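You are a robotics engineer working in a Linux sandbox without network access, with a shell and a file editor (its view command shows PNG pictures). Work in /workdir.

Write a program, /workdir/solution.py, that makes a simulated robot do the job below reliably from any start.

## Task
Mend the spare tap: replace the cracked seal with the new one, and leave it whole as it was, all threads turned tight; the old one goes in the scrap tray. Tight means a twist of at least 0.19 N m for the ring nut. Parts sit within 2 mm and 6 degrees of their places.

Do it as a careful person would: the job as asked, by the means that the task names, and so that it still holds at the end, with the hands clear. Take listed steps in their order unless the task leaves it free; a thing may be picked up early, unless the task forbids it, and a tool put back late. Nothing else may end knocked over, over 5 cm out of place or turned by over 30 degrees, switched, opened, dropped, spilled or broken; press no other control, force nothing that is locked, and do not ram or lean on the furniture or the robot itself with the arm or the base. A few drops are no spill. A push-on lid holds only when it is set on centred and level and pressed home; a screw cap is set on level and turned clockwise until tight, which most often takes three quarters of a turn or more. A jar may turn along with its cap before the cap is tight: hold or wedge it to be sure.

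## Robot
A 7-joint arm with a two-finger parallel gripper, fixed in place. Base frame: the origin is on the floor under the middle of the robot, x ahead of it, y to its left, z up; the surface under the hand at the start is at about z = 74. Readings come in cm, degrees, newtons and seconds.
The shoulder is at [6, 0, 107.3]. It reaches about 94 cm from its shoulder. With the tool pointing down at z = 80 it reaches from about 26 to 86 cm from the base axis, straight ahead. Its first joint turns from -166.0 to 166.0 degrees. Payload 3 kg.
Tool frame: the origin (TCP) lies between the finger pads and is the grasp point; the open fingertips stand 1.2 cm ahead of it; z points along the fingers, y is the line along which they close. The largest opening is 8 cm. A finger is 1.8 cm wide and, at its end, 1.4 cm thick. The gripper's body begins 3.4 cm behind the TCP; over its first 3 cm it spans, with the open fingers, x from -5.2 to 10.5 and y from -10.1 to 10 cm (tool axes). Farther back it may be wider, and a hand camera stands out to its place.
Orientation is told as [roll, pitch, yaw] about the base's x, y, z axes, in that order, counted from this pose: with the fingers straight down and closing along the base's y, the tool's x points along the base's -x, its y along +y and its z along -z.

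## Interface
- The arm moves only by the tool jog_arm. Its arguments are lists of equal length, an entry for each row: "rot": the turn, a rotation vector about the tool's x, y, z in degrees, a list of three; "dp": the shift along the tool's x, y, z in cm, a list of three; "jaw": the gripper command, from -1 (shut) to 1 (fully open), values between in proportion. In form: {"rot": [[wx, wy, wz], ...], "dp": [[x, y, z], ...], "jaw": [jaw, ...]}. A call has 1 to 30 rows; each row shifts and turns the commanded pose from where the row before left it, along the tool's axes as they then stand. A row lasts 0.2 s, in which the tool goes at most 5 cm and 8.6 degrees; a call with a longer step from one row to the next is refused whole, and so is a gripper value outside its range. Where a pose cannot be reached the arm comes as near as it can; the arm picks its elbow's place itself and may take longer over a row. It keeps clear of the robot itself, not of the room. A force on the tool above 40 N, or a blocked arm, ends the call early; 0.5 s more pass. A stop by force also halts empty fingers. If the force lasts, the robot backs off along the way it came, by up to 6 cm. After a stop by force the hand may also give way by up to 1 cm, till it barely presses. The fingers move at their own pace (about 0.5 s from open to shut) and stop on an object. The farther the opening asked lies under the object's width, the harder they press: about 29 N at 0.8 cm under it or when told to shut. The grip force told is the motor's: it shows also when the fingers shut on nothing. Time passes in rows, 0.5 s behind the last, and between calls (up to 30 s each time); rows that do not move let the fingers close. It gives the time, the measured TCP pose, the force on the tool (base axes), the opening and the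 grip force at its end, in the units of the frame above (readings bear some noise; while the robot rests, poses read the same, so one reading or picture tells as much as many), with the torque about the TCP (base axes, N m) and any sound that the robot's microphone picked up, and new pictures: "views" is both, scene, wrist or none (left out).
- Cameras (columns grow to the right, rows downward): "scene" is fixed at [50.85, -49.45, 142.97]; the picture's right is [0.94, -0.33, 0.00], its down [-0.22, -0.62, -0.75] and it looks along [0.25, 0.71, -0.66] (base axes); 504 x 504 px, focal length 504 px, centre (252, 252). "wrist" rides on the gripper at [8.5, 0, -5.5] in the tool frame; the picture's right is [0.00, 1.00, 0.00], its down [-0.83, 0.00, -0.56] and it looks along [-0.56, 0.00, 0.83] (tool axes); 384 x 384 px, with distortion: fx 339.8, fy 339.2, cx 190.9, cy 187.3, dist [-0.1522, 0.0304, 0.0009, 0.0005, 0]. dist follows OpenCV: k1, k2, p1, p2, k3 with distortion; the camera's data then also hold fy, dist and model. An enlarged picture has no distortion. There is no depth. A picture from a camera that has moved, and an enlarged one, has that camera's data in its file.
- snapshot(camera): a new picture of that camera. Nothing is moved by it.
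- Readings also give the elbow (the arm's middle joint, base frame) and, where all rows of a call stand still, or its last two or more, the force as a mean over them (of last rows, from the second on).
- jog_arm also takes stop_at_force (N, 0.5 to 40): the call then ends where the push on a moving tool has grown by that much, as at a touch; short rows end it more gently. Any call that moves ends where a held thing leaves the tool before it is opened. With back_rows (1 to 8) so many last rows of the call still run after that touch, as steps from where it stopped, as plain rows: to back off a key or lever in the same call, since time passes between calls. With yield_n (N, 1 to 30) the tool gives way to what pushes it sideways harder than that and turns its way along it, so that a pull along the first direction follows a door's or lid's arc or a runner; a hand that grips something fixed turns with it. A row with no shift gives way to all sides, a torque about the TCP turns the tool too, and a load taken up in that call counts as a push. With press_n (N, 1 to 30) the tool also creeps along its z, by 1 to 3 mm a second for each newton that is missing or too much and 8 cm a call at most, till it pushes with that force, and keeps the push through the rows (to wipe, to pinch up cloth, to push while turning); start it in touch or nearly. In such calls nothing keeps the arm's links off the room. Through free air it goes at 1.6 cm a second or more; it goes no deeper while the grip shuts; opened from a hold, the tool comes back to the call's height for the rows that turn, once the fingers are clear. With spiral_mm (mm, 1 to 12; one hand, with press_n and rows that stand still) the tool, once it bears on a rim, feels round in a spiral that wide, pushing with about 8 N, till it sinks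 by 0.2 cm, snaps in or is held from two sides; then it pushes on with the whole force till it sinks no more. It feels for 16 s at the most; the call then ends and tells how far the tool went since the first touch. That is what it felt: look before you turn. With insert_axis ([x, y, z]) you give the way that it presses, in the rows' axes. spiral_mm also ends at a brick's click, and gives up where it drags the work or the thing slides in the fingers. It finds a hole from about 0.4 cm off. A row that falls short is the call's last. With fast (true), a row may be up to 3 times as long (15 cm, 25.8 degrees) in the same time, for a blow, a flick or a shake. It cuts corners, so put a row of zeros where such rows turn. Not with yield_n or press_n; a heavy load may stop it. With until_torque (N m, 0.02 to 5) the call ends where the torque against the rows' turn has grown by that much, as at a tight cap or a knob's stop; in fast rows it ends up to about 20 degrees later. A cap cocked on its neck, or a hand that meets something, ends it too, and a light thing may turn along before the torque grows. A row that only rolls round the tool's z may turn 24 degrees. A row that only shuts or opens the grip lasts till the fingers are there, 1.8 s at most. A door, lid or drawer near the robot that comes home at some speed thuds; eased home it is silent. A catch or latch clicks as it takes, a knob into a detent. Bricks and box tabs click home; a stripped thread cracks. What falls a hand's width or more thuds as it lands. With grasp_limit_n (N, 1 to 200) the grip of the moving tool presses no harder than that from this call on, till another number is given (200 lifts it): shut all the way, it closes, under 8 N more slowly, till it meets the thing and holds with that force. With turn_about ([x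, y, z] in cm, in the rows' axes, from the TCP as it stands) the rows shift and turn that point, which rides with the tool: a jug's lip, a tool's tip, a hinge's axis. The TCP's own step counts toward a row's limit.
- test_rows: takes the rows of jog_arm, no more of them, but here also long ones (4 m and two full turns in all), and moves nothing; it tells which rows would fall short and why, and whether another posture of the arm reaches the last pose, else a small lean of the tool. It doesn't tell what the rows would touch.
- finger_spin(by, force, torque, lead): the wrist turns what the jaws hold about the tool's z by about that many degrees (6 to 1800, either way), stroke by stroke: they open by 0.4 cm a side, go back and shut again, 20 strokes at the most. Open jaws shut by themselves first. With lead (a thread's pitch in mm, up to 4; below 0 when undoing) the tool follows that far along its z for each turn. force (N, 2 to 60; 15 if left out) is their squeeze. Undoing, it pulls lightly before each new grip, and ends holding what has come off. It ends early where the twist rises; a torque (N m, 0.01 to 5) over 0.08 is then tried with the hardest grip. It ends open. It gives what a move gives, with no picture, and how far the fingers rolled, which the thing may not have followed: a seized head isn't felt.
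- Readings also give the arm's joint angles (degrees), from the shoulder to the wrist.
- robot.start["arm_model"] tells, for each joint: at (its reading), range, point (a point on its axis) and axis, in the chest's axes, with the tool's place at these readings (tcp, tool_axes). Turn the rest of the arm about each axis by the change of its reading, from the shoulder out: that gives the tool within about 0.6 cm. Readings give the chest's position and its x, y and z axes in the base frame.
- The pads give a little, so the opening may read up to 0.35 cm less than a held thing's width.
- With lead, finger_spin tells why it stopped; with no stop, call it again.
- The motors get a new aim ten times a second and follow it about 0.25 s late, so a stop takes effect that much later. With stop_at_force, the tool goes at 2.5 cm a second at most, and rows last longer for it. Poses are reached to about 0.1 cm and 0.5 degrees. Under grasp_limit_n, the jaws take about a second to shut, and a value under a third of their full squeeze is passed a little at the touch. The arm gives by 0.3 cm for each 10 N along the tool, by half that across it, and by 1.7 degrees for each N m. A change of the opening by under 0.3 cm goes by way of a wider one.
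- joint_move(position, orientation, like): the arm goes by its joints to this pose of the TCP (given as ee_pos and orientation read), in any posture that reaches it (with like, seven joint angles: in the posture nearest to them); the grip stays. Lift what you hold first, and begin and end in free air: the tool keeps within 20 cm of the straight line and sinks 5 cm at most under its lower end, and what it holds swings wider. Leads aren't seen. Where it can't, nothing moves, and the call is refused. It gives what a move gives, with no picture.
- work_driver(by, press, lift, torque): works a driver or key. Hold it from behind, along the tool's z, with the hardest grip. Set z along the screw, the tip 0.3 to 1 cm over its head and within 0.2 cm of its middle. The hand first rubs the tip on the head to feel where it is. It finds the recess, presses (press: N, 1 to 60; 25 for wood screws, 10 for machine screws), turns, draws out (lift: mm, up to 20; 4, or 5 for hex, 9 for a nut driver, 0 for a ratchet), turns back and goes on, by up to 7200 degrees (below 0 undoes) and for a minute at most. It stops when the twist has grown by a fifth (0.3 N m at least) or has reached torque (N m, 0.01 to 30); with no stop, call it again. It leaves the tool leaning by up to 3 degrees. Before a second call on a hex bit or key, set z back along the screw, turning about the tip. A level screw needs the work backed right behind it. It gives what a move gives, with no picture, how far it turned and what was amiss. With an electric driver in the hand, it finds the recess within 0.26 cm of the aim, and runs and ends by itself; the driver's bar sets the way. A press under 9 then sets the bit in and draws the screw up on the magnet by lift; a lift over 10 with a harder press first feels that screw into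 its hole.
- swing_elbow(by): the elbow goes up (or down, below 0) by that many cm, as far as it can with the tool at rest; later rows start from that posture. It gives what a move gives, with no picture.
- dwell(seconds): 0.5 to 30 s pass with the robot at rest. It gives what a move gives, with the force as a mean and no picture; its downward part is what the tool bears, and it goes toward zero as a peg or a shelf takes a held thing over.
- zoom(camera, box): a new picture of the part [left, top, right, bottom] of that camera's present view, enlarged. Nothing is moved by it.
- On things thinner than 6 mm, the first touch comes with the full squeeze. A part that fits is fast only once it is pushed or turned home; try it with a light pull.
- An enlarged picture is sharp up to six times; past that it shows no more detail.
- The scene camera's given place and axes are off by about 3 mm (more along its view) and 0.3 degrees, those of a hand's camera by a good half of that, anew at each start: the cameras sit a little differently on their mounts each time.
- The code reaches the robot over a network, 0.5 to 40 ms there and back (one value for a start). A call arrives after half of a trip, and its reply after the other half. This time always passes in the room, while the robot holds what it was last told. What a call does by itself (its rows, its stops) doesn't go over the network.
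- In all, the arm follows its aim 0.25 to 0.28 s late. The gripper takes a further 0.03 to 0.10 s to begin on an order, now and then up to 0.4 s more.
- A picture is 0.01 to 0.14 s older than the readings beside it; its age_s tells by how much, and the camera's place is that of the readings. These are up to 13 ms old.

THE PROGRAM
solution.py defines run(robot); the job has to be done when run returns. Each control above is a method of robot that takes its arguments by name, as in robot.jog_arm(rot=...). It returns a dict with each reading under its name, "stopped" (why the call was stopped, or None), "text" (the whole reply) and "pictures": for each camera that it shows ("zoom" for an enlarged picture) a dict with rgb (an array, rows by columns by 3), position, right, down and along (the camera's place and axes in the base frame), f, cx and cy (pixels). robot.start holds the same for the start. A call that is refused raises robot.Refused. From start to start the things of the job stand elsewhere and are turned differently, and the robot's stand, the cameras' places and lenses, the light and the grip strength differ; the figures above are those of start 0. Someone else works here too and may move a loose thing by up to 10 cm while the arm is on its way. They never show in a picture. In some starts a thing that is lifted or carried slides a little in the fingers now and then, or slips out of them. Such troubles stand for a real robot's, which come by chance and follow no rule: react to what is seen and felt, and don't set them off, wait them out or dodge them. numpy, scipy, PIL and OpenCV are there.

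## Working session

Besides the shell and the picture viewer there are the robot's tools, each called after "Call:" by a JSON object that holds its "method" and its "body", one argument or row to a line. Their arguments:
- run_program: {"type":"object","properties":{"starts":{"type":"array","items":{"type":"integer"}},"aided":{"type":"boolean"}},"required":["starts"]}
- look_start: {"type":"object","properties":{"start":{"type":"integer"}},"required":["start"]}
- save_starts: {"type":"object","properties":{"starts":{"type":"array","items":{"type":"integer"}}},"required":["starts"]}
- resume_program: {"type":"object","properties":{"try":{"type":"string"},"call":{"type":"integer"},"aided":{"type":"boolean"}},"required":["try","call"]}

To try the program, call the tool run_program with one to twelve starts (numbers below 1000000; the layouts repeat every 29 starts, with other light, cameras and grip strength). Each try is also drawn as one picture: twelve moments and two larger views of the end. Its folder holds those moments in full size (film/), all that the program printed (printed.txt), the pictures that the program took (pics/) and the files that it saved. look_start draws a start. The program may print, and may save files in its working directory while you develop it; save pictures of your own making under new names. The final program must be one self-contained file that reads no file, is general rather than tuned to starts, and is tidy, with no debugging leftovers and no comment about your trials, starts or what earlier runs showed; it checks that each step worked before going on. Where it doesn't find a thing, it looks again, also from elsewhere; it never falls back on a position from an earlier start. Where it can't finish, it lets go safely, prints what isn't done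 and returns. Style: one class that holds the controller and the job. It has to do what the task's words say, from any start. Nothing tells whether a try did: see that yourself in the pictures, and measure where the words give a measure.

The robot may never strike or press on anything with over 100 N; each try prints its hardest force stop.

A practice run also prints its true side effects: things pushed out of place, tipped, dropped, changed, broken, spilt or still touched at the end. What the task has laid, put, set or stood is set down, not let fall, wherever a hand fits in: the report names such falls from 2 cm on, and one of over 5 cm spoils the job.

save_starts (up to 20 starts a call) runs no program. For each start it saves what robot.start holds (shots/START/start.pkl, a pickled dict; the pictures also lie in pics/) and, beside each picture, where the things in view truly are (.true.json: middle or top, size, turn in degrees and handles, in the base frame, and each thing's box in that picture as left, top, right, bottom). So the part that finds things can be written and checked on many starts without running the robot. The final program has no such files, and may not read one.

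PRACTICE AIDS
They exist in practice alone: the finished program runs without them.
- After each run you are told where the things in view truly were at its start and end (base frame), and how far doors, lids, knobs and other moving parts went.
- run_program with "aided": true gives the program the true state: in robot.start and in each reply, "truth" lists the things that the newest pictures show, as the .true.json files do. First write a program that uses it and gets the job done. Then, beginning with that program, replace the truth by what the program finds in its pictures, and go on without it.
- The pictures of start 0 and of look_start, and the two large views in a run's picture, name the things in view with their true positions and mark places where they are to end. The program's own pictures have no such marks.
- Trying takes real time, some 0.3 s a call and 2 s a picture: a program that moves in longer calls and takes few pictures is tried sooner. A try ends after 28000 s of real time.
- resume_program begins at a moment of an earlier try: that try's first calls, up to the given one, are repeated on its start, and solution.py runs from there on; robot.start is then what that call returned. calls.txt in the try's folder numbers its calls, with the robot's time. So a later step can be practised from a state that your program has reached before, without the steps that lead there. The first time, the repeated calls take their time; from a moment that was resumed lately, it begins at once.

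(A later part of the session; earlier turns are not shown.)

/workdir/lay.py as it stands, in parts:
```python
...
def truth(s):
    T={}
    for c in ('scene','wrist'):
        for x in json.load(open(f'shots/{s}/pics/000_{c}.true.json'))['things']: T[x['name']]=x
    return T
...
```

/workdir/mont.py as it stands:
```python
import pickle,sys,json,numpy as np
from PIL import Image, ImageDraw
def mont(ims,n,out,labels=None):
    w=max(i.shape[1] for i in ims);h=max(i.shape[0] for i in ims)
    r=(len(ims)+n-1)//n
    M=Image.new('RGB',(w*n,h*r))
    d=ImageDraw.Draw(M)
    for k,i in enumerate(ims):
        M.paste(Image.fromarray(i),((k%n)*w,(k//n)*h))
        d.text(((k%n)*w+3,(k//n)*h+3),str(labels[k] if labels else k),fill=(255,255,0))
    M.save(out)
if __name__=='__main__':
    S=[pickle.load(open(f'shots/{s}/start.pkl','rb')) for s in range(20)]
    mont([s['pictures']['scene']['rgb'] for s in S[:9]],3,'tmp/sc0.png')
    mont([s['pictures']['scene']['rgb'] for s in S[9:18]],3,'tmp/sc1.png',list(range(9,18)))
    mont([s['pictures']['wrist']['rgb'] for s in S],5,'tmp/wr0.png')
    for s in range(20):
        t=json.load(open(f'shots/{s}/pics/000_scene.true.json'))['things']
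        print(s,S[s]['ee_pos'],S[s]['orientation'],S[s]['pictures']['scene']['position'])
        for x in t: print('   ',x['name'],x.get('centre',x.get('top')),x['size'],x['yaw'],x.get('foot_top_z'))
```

View /workdir/tmp/a.png

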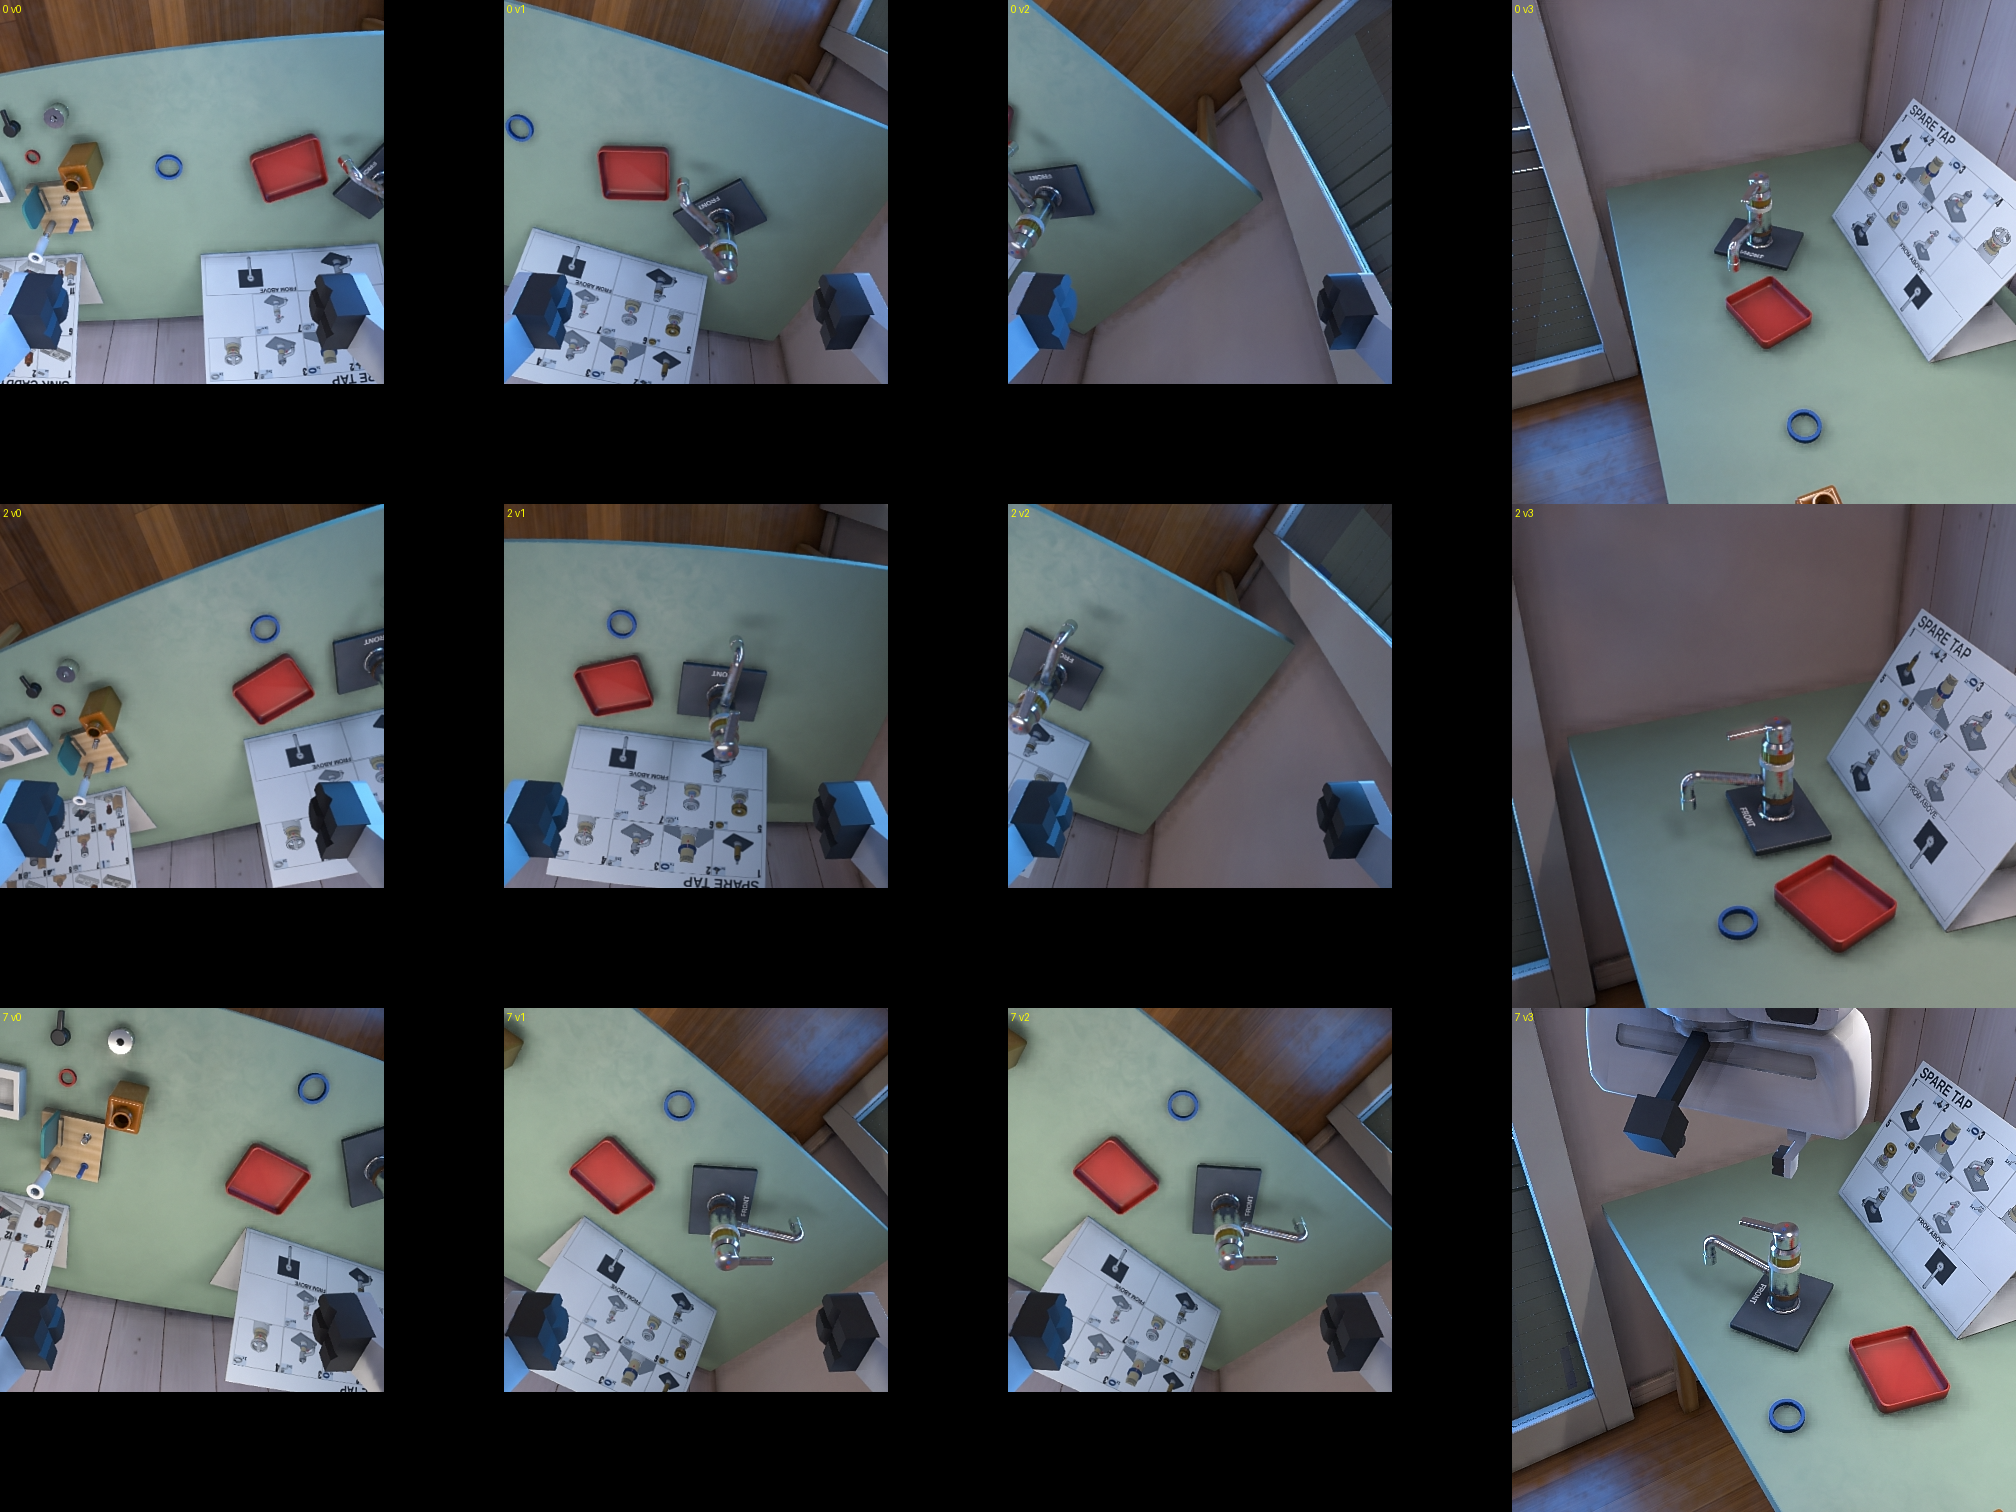

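View /workdir/tmp/b.png

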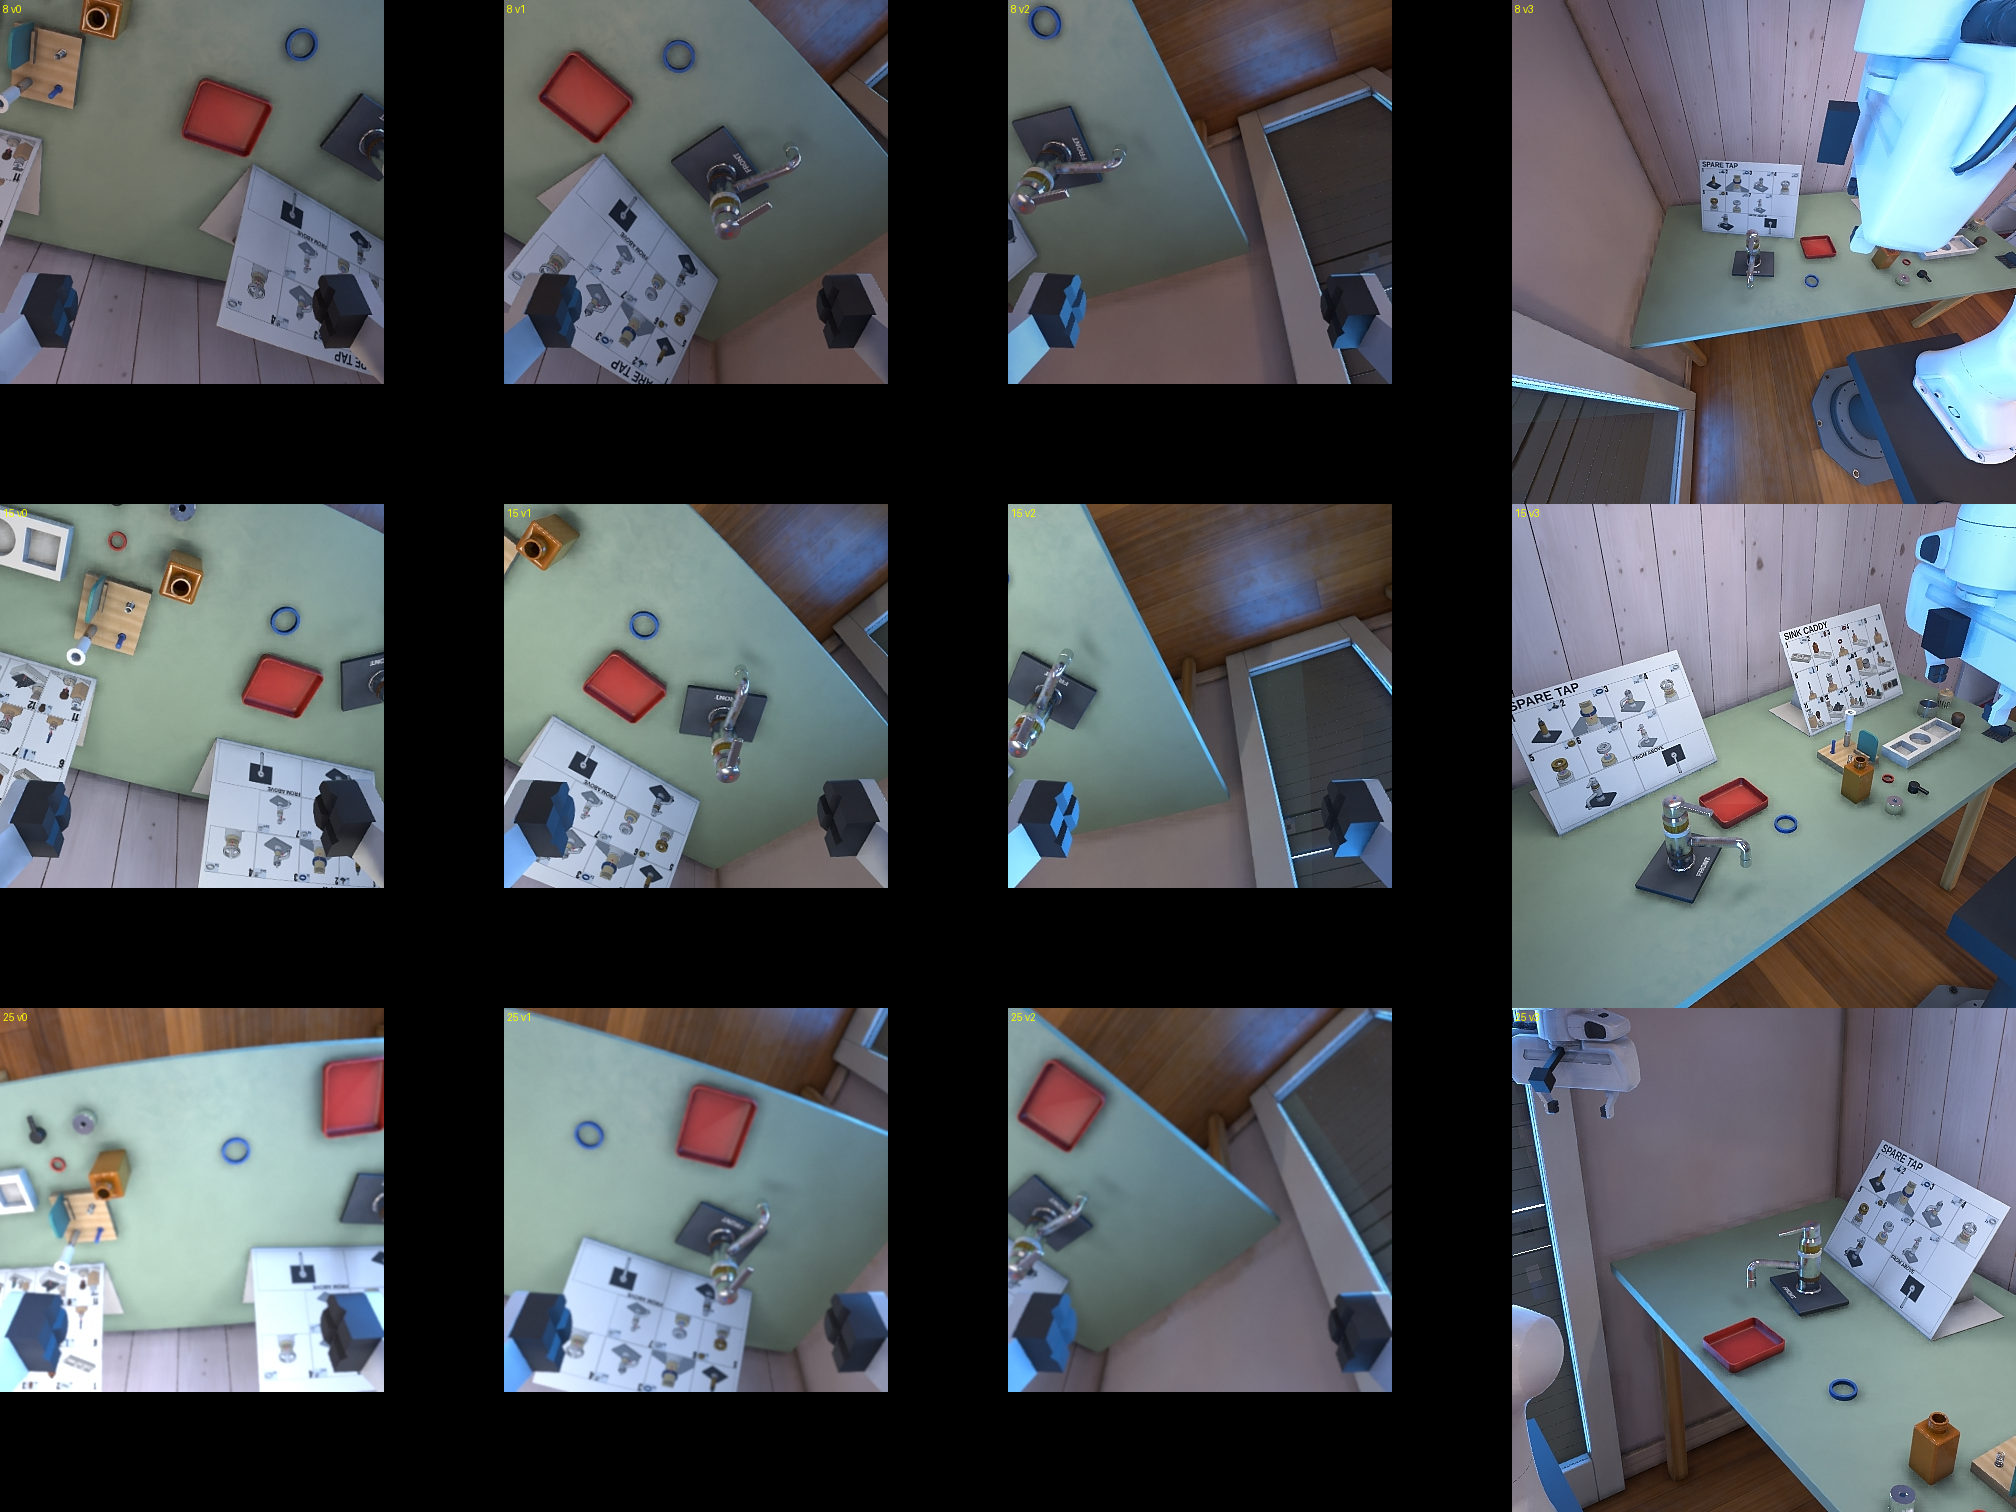

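```bash
cd /workdir && python3 - <<E
from mont import *
import numpy as np,os
from PIL import Image
ims=[];names=[]
for s in (0,2,8,25):
    for v in range(6):
        f=f'runs/017_start{s}/c{v}.png'
        ims.append(np.array(Image.open(f).convert('RGB').resize((320,320))) if os.path.exists(f) else np.zeros((320,320,3),np.uint8));names.append(f'{s} {v}')
mont(ims,6,'tmp/a.png',names)
ims=[];names=[]
for s in (0,25):
    for v in range(6):
        f=f'runs/017_start{s}/f{v}.png'
        ims.append(np.array(Image.open(f).convert('RGB')) if os.path.exists(f) else np.zeros((320,320,3),np.uint8));names.append(f'{s} {v}')
mont(ims,4,'tmp/b.png',names)
E
```

```text
(no output)
```

View /workdir/tmp/a.png

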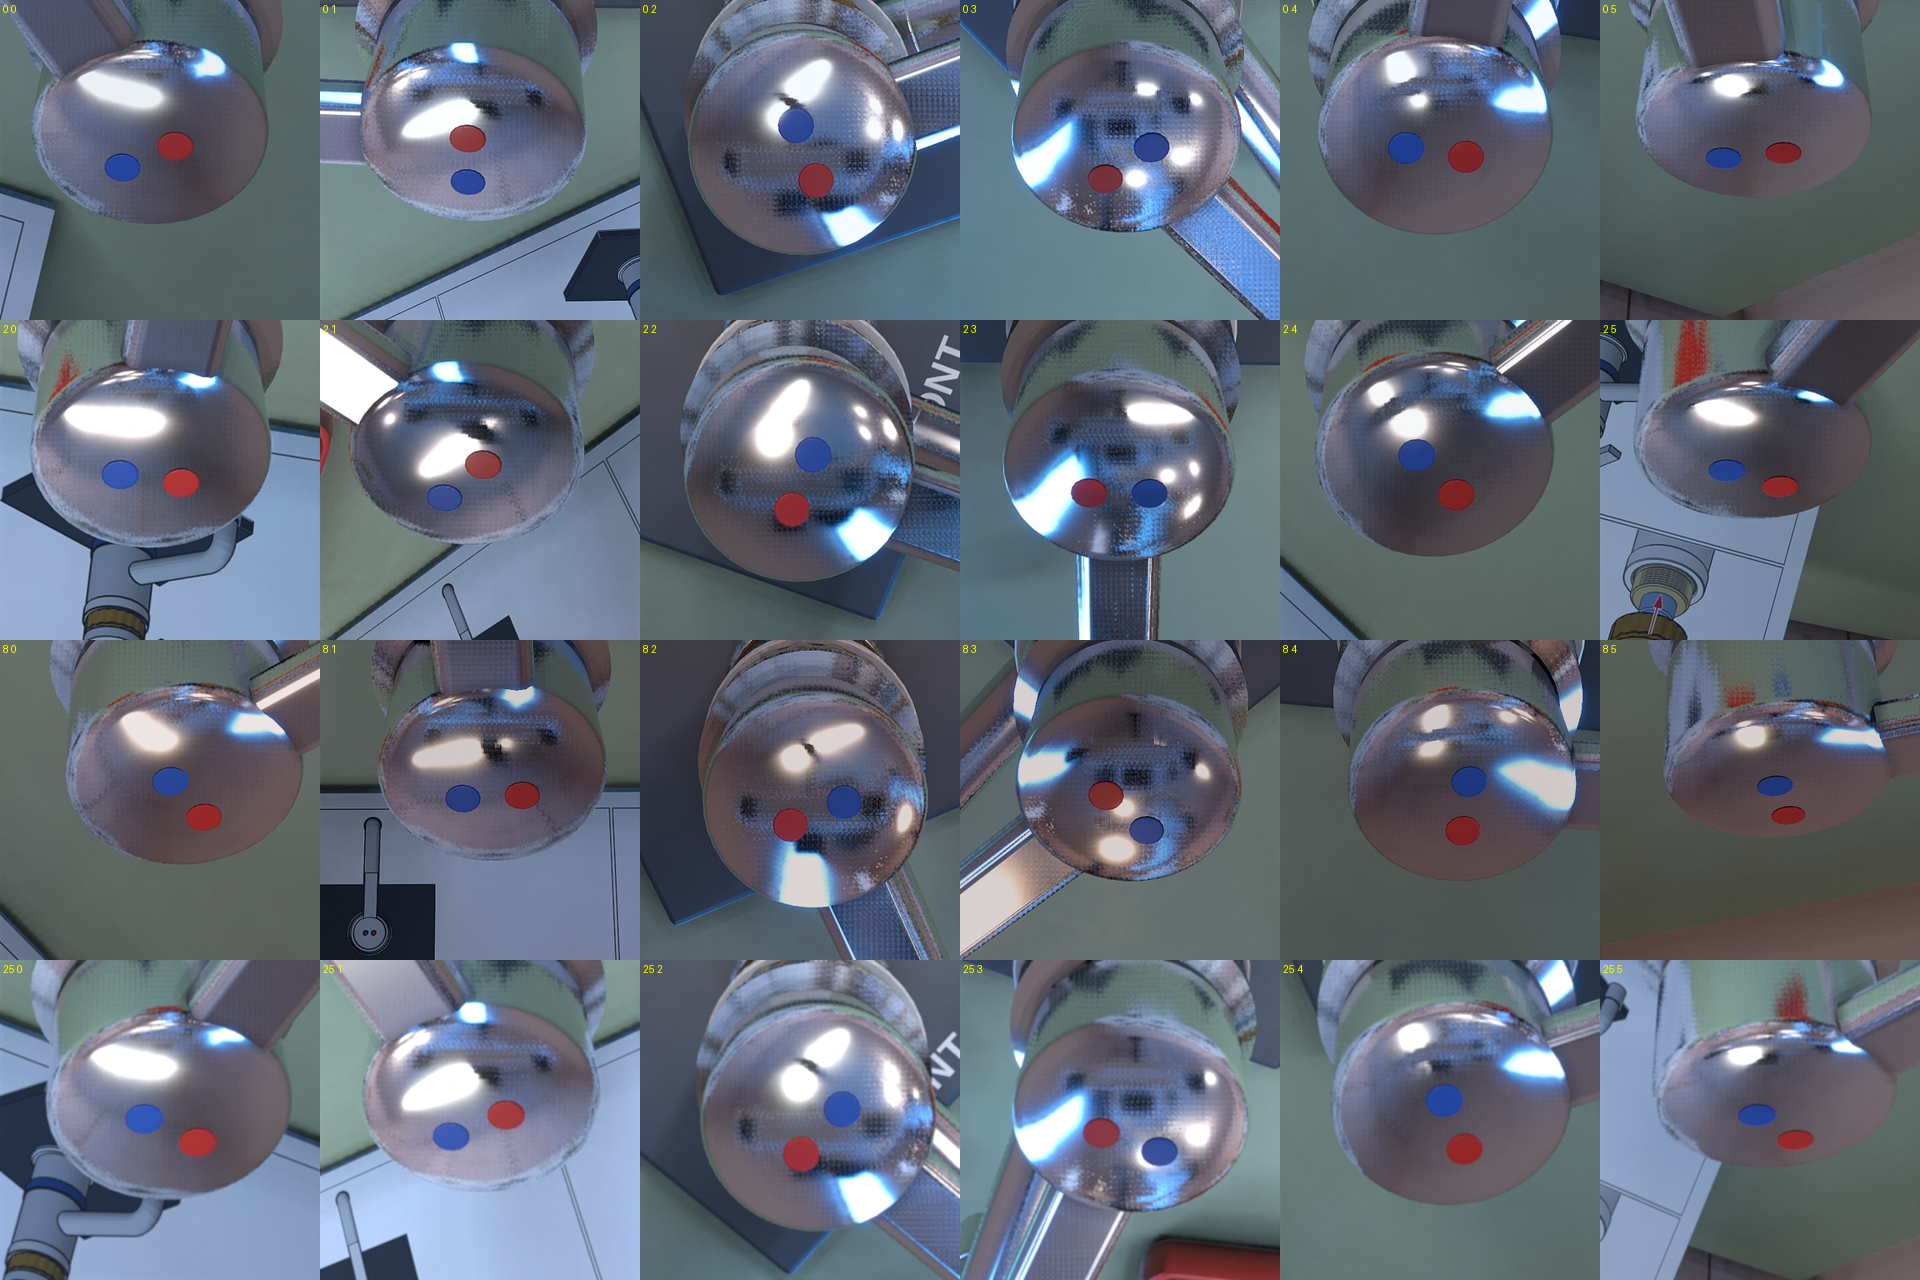

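View /workdir/tmp/b.png

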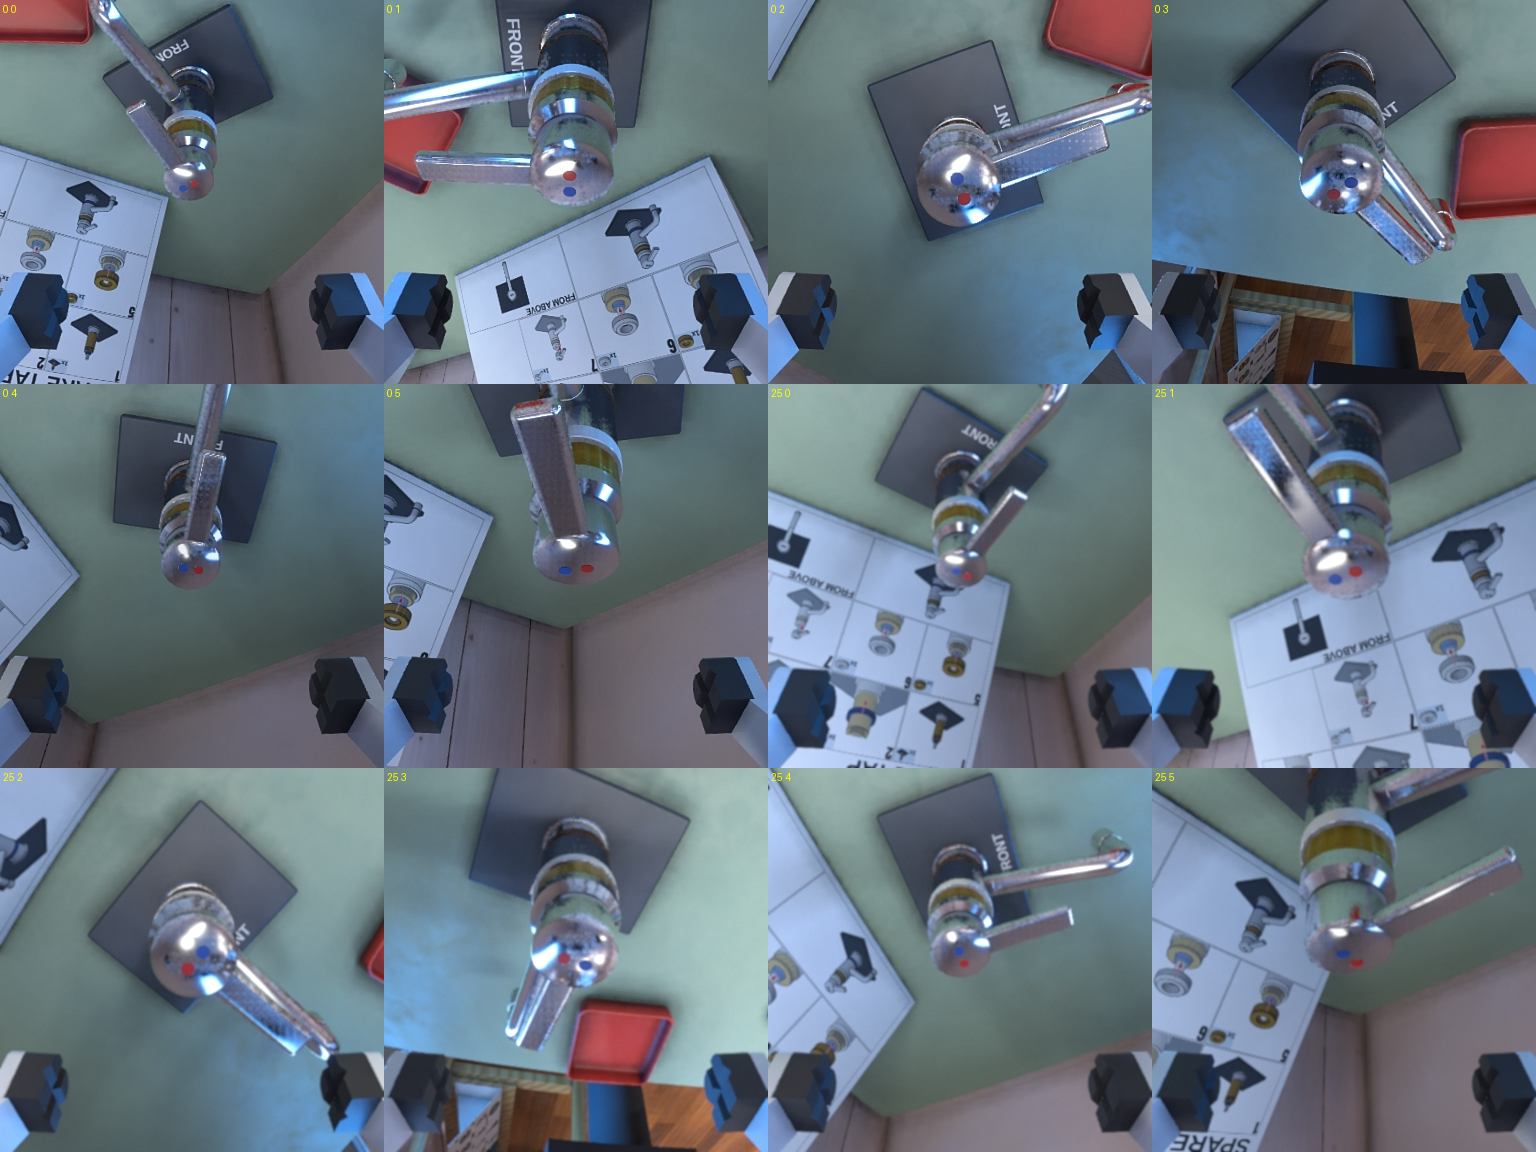

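```bash
cd /workdir && cat > t3.py <<'E'
import pickle,json,numpy as np,cv2,os
from scipy.optimize import least_squares
from scipy.spatial.transform import Rotation as Rot
np.set_printoptions(precision=3,suppress=True,linewidth=160)
def dots(rgb):
    f=cv2.GaussianBlur(rgb.astype(np.float32),(0,0),1.0);r,g,b=f[...,0],f[...,1],f[...,2];out=[]
    for m in ((r-np.maximum(g,b))/(r+10),(b-np.maximum(r,g))/(b+10)):
        best=None
        for th in (0.2,0.27,0.34,0.42):
            cs,_=cv2.findContours((m>th).astype(np.uint8),cv2.RETR_EXTERNAL,cv2.CHAIN_APPROX_NONE)
            for c in cs:
                if len(c)<40 or not 400<cv2.contourArea(c)<2200: continue
                (x,y),(a,bb),an=cv2.fitEllipse(c);p=c[:,0]-[x,y];t=np.radians(an)
                u=p@[np.cos(t),np.sin(t)]/(a/2);v=p@[-np.sin(t),np.cos(t)]/(bb/2)
                e=np.std(np.hypot(u,v))*a/2
                if best is None or e<best[0]: best=(e,x,y,a,bb,th)
        out.append(best)
    return out
for s in (0,2,7,8,15,25):
    d=f'runs/017_start{s}';T=json.load(open(d+'/truth.json'));obs=[]
    for i in range(6):
        if not os.path.exists(f'{d}/c{i}.pkl'): continue
        p=pickle.load(open(f'{d}/c{i}.pkl','rb'));D=dots(p['rgb'])
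        if s==0: print(np.array(D).round(2).tolist(),p['f'],p['cx'],p['cy'],p['R'].T@(np.array(p['position'])-p['tcp']),p['R'].T@p['along'],p['R'].T@p['right'])
        obs.append((p,np.array([D[0][1:3],D[1][1:3]])))
    A=np.array(T['tap body']['centre']);A[2]=91.6
    def res(x,obs,pr=True):
        out=[]
        for p,uv in obs:
            C=np.array([p['right'],p['down'],p['along']]).T@Rot.from_rotvec(x[9:12],degrees=True).as_matrix();o=p['position']+p['R']@x[6:9]
            q=(x[:6].reshape(2,3)-o)@C
            out+=list(((q[:,:2]/q[:,2:]-(uv-[p['cx'],p['cy']])/p['f'])*q[:,2:]).ravel()/0.01)
        return np.r_[out,x[6:9]/0.2,x[9:12]/0.2] if pr else np.array(out)
    r=least_squares(res,np.r_[A,A+.1,np.zeros(6)],args=(obs,))
    x=r.x;cov=np.linalg.inv(r.jac.T@r.jac);ph=T['tap body']['yaw']-90;u=np.array([np.cos(np.radians(ph)),np.sin(np.radians(ph)),0]);v=np.cross([0,0,1],u)
    m=(x[:3]+x[3:6])/2-A;dd=x[:3]-x[3:6]
    print(s,'rms mm %.3f'%(0.1*np.sqrt(np.mean(res(x,obs,False)**2))),'mid',np.array([m@u,m@v,m[2]]),'sep',np.array([dd@u,dd@v,dd[2]]),'he',x[6:],'sd',np.sqrt(np.diag(cov))[[0,1,2,6,7,8,9,10,11]])
    print('   ',T['tap body']['centre'],T['tap body']['yaw'],T['tap lever']['centre'],T['tap lever']['yaw'],T['tap lever'].get('tilt'))
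print(json.dumps(T)[:3000])
E
python3 t3.py
```

```text
[[0.26, 209.85, 175.25, 33.08, 42.9, 0.34], [0.23, 146.68, 200.58, 33.27, 43.34, 0.34]] 1909.0 191.4 193.4 [ 8.484 -0.16  -5.497] [-0.562  0.     0.827] [0.001 1.    0.   ]
[[0.25, 176.71, 166.34, 31.17, 42.31, 0.2], [0.24, 177.15, 217.88, 28.12, 39.31, 0.42]] 1092.9 194.9 202.9 [ 8.428 -0.049 -5.44 ] [-0.563  0.001  0.826] [ 0.001  1.    -0.001]
[[0.31, 210.33, 215.64, 39.1, 40.09, 0.34], [0.66, 188.45, 150.65, 41.85, 43.43, 0.27]] 1103.1 193.4 178.1 [ 8.625  0.004 -5.468] [-0.561 -0.     0.828] [-0.  1. -0.]
[[0.29, 174.04, 214.28, 31.82, 39.22, 0.27], [0.26, 228.96, 176.42, 33.64, 40.45, 0.42]] 1102.2 203.3 191.4 [ 8.558  0.141 -5.471] [-0.562  0.001  0.827] [-0.     1.    -0.001]
[[0.25, 222.58, 187.9, 38.35, 43.63, 0.2], [0.24, 150.92, 177.16, 38.23, 44.11, 0.34]] 1622.5 186.6 193.4 [ 8.562 -0.107 -5.51 ] [-0.561  0.001  0.827] [ 0.002  1.    -0.   ]
[[0.23, 219.3, 183.49, 25.31, 43.35, 0.27], [0.21, 148.01, 189.47, 25.34, 42.87, 0.34]] 1102.2 180.1 191.4 [ 8.523 -0.114 -5.489] [-0.562  0.     0.827] [0.001 1.    0.   ]
0 rms mm 0.090 mid [0.159 0.057 0.012] sep [-0.005 -0.973  0.002] he [-0.103  0.017 -0.044  0.171  0.155 -0.035] sd [0.008 0.006 0.019 0.102 0.013 0.154 0.041 0.043 0.198]
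    [76.7, 27.7, 82.2] -39.0 [74.9, 25.6, 90.0] -39.0 4
2 rms mm 0.087 mid [0.143 0.084 0.   ] sep [-0.011 -0.984  0.002] he [ 0.082  0.151  0.002 -0.15  -0.027  0.004] sd [0.006 0.007 0.019 0.106 0.014 0.151 0.041 0.044 0.198]
    [74.7, 8.5, 82.2] -93.0 [72.0, 8.6, 90.0] -93.0 4
7 rms mm 0.826 mid [ 0.012 -0.064 -0.074] sep [-0.025 -0.433 -0.016] he [-6.298 -0.049  9.562 -0.276  0.524  0.127] sd [0.005 0.006 0.02  0.054 0.006 0.072 0.041 0.043 0.199]
    [9.0, 69.9, 82.2] -100.0 [6.3, 70.4, 90.0] -100.0 4
8 rms mm 0.100 mid [ 0.18   0.006 -0.049] sep [-0.017 -0.976  0.001] he [ 0.161 -0.112 -0.083 -0.078 -0.212 -0.002] sd [0.006 0.008 0.019 0.105 0.014 0.152 0.041 0.043 0.197]
    [52.7, 45.8, 82.2] -101.0 [50.0, 46.4, 90.0] -101.0 4
15 rms mm 0.058 mid [ 0.278  0.006 -0.05 ] sep [ 0.006 -0.98  -0.002] he [ 0.005 -0.074  0.083 -0.064  0.219 -0.021] sd [0.007 0.006 0.019 0.104 0.013 0.153 0.041 0.043 0.197]
    [56.5, 54.7, 82.2] -56.0 [54.2, 53.1, 90.0] -56.0 4
25 rms mm 0.154 mid [0.208 0.061 0.192] sep [-0.004 -0.985  0.004] he [-0.259 -0.229  0.215  0.43   0.449  0.013] sd [0.006 0.008 0.019 0.103 0.014 0.151 0.04  0.043 0.198]
    [79.6, 28.3, 82.2] -100.0 [76.8, 28.8, 90.0] -100.0 4
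{"tap body": {"name": "tap body", "centre": [79.6, 28.3, 82.2], "size": [16.0, 12.0, 16.4], "yaw": -100.0, "tilt": 0, "foot_top_z": [74.0, 90.4]}, "new seal": {"name": "new seal", "centre": [65.2, -1.9, 74.5], "size": [5.1, 5.1, 1.0], "yaw": -138.0, "tilt": 0, "foot_top_z": [74.0, 75.0]}, "tap spout": {"name": "tap spout", "centre": [73.5, 29.4, 82.7], "size": [4.9, 17.2, 6.4], "yaw": -100.0, "tilt": 1, "foot_top_z": [79.4, 86.0]}, "glide ring": {"name": "glide ring", "centre": [79.5, 28.3, 85.0], "size": [5.1, 5.1, 1.0], "yaw": -100.0, "tilt": 1, "foot_top_z": [84.5, 85.5]}, "cover ring": {"name": "cover ring", "centre": [79.6, 28.3, 87.9], "size": [4.7, 4.7, 1.4], "yaw": -100.0, "tilt": 0, "foot_top_z": [87.2, 88.6]}, "tap lever": {"name": "tap lever", "centre": [76.8, 28.8, 90.0], "size": [4.0, 9.5, 2.8], "yaw": -100.0, "tilt": 4, "foot_top_z": [88.3, 91.7]}, "ring nut": {"name": "ring nut", "centre": [79.6, 28.3, 86.4], "size": [4.7, 4.7, 1.7], "yaw": -100.0, "tilt": 0, "foot_top_z": [85.5, 87.2]}, "cracked seal": {"name": "cracked seal", "centre": [79.6, 28.3, 79.0], "size": [5.1, 5.1, 1.0], "yaw": -100.0, "tilt": 1, "foot_top_z": [78.5, 79.5]}, "scrap": {"name": "scrap", "top": [56.8, 18.6, 74.4], "size": [12.4, 10.4], "yaw": -177.0}}
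```

```bash
cd /workdir && cat > t4.py <<'E'
import pickle,json,numpy as np,cv2,os,glob
from scipy.spatial.transform import Rotation as Rot
np.set_printoptions(precision=3,suppress=True,linewidth=160)
for s in (0,8,25):
    d=f'runs/017_start{s}'
    for n in ['v0','v1','v2','f0','f1','f2','f3','f4','f5','n0','n1']:
        p=pickle.load(open(f'{d}/{n}.pkl','rb'));e=np.array(p['position'])-p['tcp']-p['R']@[8.5,0,-5.5]
        C=np.array([p['right'],p['down'],p['along']]).T
        print(s,n,'base',e,'tool',p['R'].T@e,Rot.from_matrix(p['R'].T@C).as_euler('zyx',degrees=True),p.get('age_s'))
print({k:v for k,v in p.items() if k!='rgb'})
E
python3 t4.py
```

```text
0 v0 base [ 0.057 -0.096 -0.015] tool [-0.067 -0.089  0.016] [ 89.983 -34.241  -0.019] 0.019
0 v1 base [ 0.046 -0.1   -0.005] tool [-0.012 -0.11   0.005] [ 89.912 -34.251  -0.016] 0.019
0 v2 base [ 0.059 -0.08  -0.015] tool [ 0.012 -0.099  0.015] [ 89.997 -34.18    0.003] 0.046
0 f0 base [ 0.073 -0.143 -0.   ] tool [-0.016 -0.16   0.003] [ 89.949 -34.199  -0.018] 0.015
0 f1 base [ 0.033 -0.089 -0.047] tool [-0.072 -0.049  0.06 ] [ 89.919 -34.275  -0.091] 0.044
0 f2 base [ 0.063 -0.112  0.003] tool [0.122 0.004 0.041] [ 89.986 -34.144  -0.014] 0.023
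0 f3 base [ 0.075 -0.116 -0.03 ] tool [0.05  0.129 0.029] [ 89.964 -34.174  -0.075] 0.035
0 f4 base [ 0.063 -0.106  0.01 ] tool [ 0.062 -0.107 -0.01 ] [ 89.893 -34.163  -0.081] 0.023
0 f5 base [ 0.063 -0.096 -0.02 ] tool [ 0.023 -0.114  0.011] [ 89.917 -34.221  -0.016] 0.029
0 n0 base [ 0.036 -0.111 -0.025] tool [-0.059 -0.101  0.025] [ 89.885 -34.272  -0.079] 0.017
0 n1 base [ 0.047 -0.104 -0.   ] tool [-0.069 -0.091  0.001] [ 89.909 -34.204   0.001] 0.027
8 v0 base [-0.103  0.013 -0.04 ] tool [0.095 0.042 0.04 ] [ 89.971 -34.183   0.062] 0.038
8 v1 base [-0.111 -0.003 -0.025] tool [0.085 0.071 0.025] [ 89.985 -34.141   0.033] 0.047
8 v2 base [-0.112  0.026  0.01 ] tool [ 0.02   0.113 -0.01 ] [ 89.967 -34.12   -0.039] 0.052
8 f0 base [-0.09   0.039 -0.027] tool [0.042 0.091 0.02 ] [ 89.877 -34.156  -0.019] 0.026
8 f1 base [-0.12   0.029 -0.033] tool [ 0.127 -0.005  0.011] [ 89.875 -34.219   0.051] 0.032
8 f2 base [-0.122 -0.019  0.023] tool [-0.076  0.086 -0.052] [ 90.064 -34.192  -0.048] 0.039
8 f3 base [-0.075  0.018 -0.005] tool [-0.051 -0.057  0.005] [ 90.02  -34.265  -0.061] 0.041
8 f4 base [-0.071  0.046 -0.01 ] tool [-0.039  0.075  0.01 ] [ 89.887 -34.104  -0.109] 0.046
8 f5 base [-0.128  0.017 -0.055] tool [0.06  0.122 0.033] [ 89.948 -34.108  -0.032] 0.051
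8 n0 base [-0.125  0.042 -0.02 ] tool [0.076 0.107 0.02 ] [ 89.974 -34.131   0.099] 0.022
8 n1 base [-0.116  0.021  0.   ] tool [0.082 0.085 0.   ] [ 89.938 -34.152   0.027] 0.022
25 v0 base [-0.081 -0.043 -0.035] tool [ 0.075 -0.052  0.035] [ 89.968 -34.363   0.088] 0.089
25 v1 base [-0.101 -0.099  0.01 ] tool [ 0.126 -0.063 -0.01 ] [ 90.072 -34.299   0.035] 0.095
25 v2 base [-0.085 -0.093 -0.004] tool [ 0.125 -0.01   0.005] [ 90.002 -34.29    0.104] 0.094
25 f0 base [-0.064 -0.066 -0.007] tool [ 0.083 -0.038 -0.008] [ 90.044 -34.297   0.067] 0.102
25 f1 base [-0.093 -0.062 -0.01 ] tool [ 0.034 -0.106  0.005] [ 89.975 -34.285   0.029] 0.107
25 f2 base [-0.083 -0.113 -0.016] tool [0.045 0.13  0.034] [ 90.018 -34.125   0.107] 0.088
25 f3 base [-0.052 -0.095  0.045] tool [-0.069  0.083 -0.045] [ 90.063 -34.052  -0.033] 0.091
25 f4 base [-0.08  -0.123  0.02 ] tool [ 0.146  0.009 -0.02 ] [ 89.935 -34.188   0.119] 0.096
25 f5 base [-0.083 -0.042 -0.037] tool [ 0.098  0.023 -0.005] [ 89.969 -34.246   0.084] 0.081
25 n0 base [-0.076 -0.087 -0.005] tool [ 0.073 -0.09   0.005] [ 89.985 -34.26    0.072] 0.105
25 n1 base [-0.064 -0.113 -0.015] tool [ 0.061 -0.115  0.015] [ 89.99  -34.275   0.06 ] 0.09
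{'position': array([56.68, -1.79, 95.52]), 'right': array([0.029, 1.   , 0.001]), 'down': array([ 0.825, -0.025,  0.565]), 'along': array([ 0.564, -0.016, -0.825]), 'f': 339.8, 'cx': 190.9, 'cy': 187.3, 'fy': 339.2, 'dist': array([-0.152,  0.03 ,  0.001,  0.001,  0.   ]), 'model': 'radial', 'age_s': 0.09, 'tcp': array([65.25, -1.92, 90.05]), 'R': array([[-1.   ,  0.03 ,  0.002],
       [ 0.03 ,  1.   ,  0.002],
       [-0.002,  0.002, -1.   ]])}
```

```bash
cd /workdir && for d in runs/00[3-9]* runs/01[0-6]*; do echo $d $(ls $d/*.png | xargs -n1 basename | grep -v film | tr '\n' ' '); done; cat runs/017_start8/printed.txt | cut -c1-600
```

```text
runs/003_start1 b0.png b1.png b2.png b3.png b4.png t0.png
runs/004_start1 h0.png h1.png h2.png h3.png w0.png w1.png
runs/005_start1 s0.png s1.png s2.png w0.png w1.png w2.png w3.png w4.png
runs/006_start1 w0.png
runs/007_start1 w0.png w1.png w2.png w3.png
runs/008_start1 s0.png w0.png
runs/009_start1
runs/010_start1 s0.png w0.png
runs/011_start1 s0.png s1.png w0.png w1.png
runs/012_start1 s0.png s1.png w0.png w1.png w2.png
runs/013_start1 s0.png s1.png s2.png w0.png w1.png w2.png w3.png
runs/014_start1 s0.png s1.png w0.png w1.png w2.png w3.png w4.png
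runs/015_start1
runs/016_start1 w0.png w1.png w2.png w3.png w4.png w5.png
grip [52.74 45.78 90.38] F [0.9, 0.9, 0.4] T [-0.01, 0.0, -0.01] w 3.94 26.0 
lever [([2.8, -0.0, 0.3], 3, 3.94), ([2.7, -0.0, 0.3], 3, 3.94), ([2.7, -0.0, 0.3], 3, 3.94), ([2.7, -0.0, 0.4], 3, 3.94)]
go [52.7 45.8 90. ] err [0.05 0.04 1.63] [-0.02 -0.1  -0.2 ] F [-0.1, -0.1, -0.4] T [0.0, -0.02, -0.02] w 3.94 25.6 stopped in row 5: the force on the tool changed by as much a
grip [52.76 45.85 91.67] F [-0.9, -0.2, -0.5] T [0.0, 0.02, 0.01] w 7.98 0.1 
```

```bash
cd /workdir && python3 - <<E
from mont import *
import numpy as np,os,glob
from PIL import Image
ims=[];names=[]
for r in ('005','006','007','008','010','011','012','013','014','016'):
    for f in sorted(glob.glob(f'runs/{r}_start1/w*.png')):
        ims.append(np.array(Image.open(f).convert('RGB').resize((330,330))));names.append(r+' '+os.path.basename(f))
mont(ims,6,'tmp/a.png',names)
E
```

```text
(no output)
```

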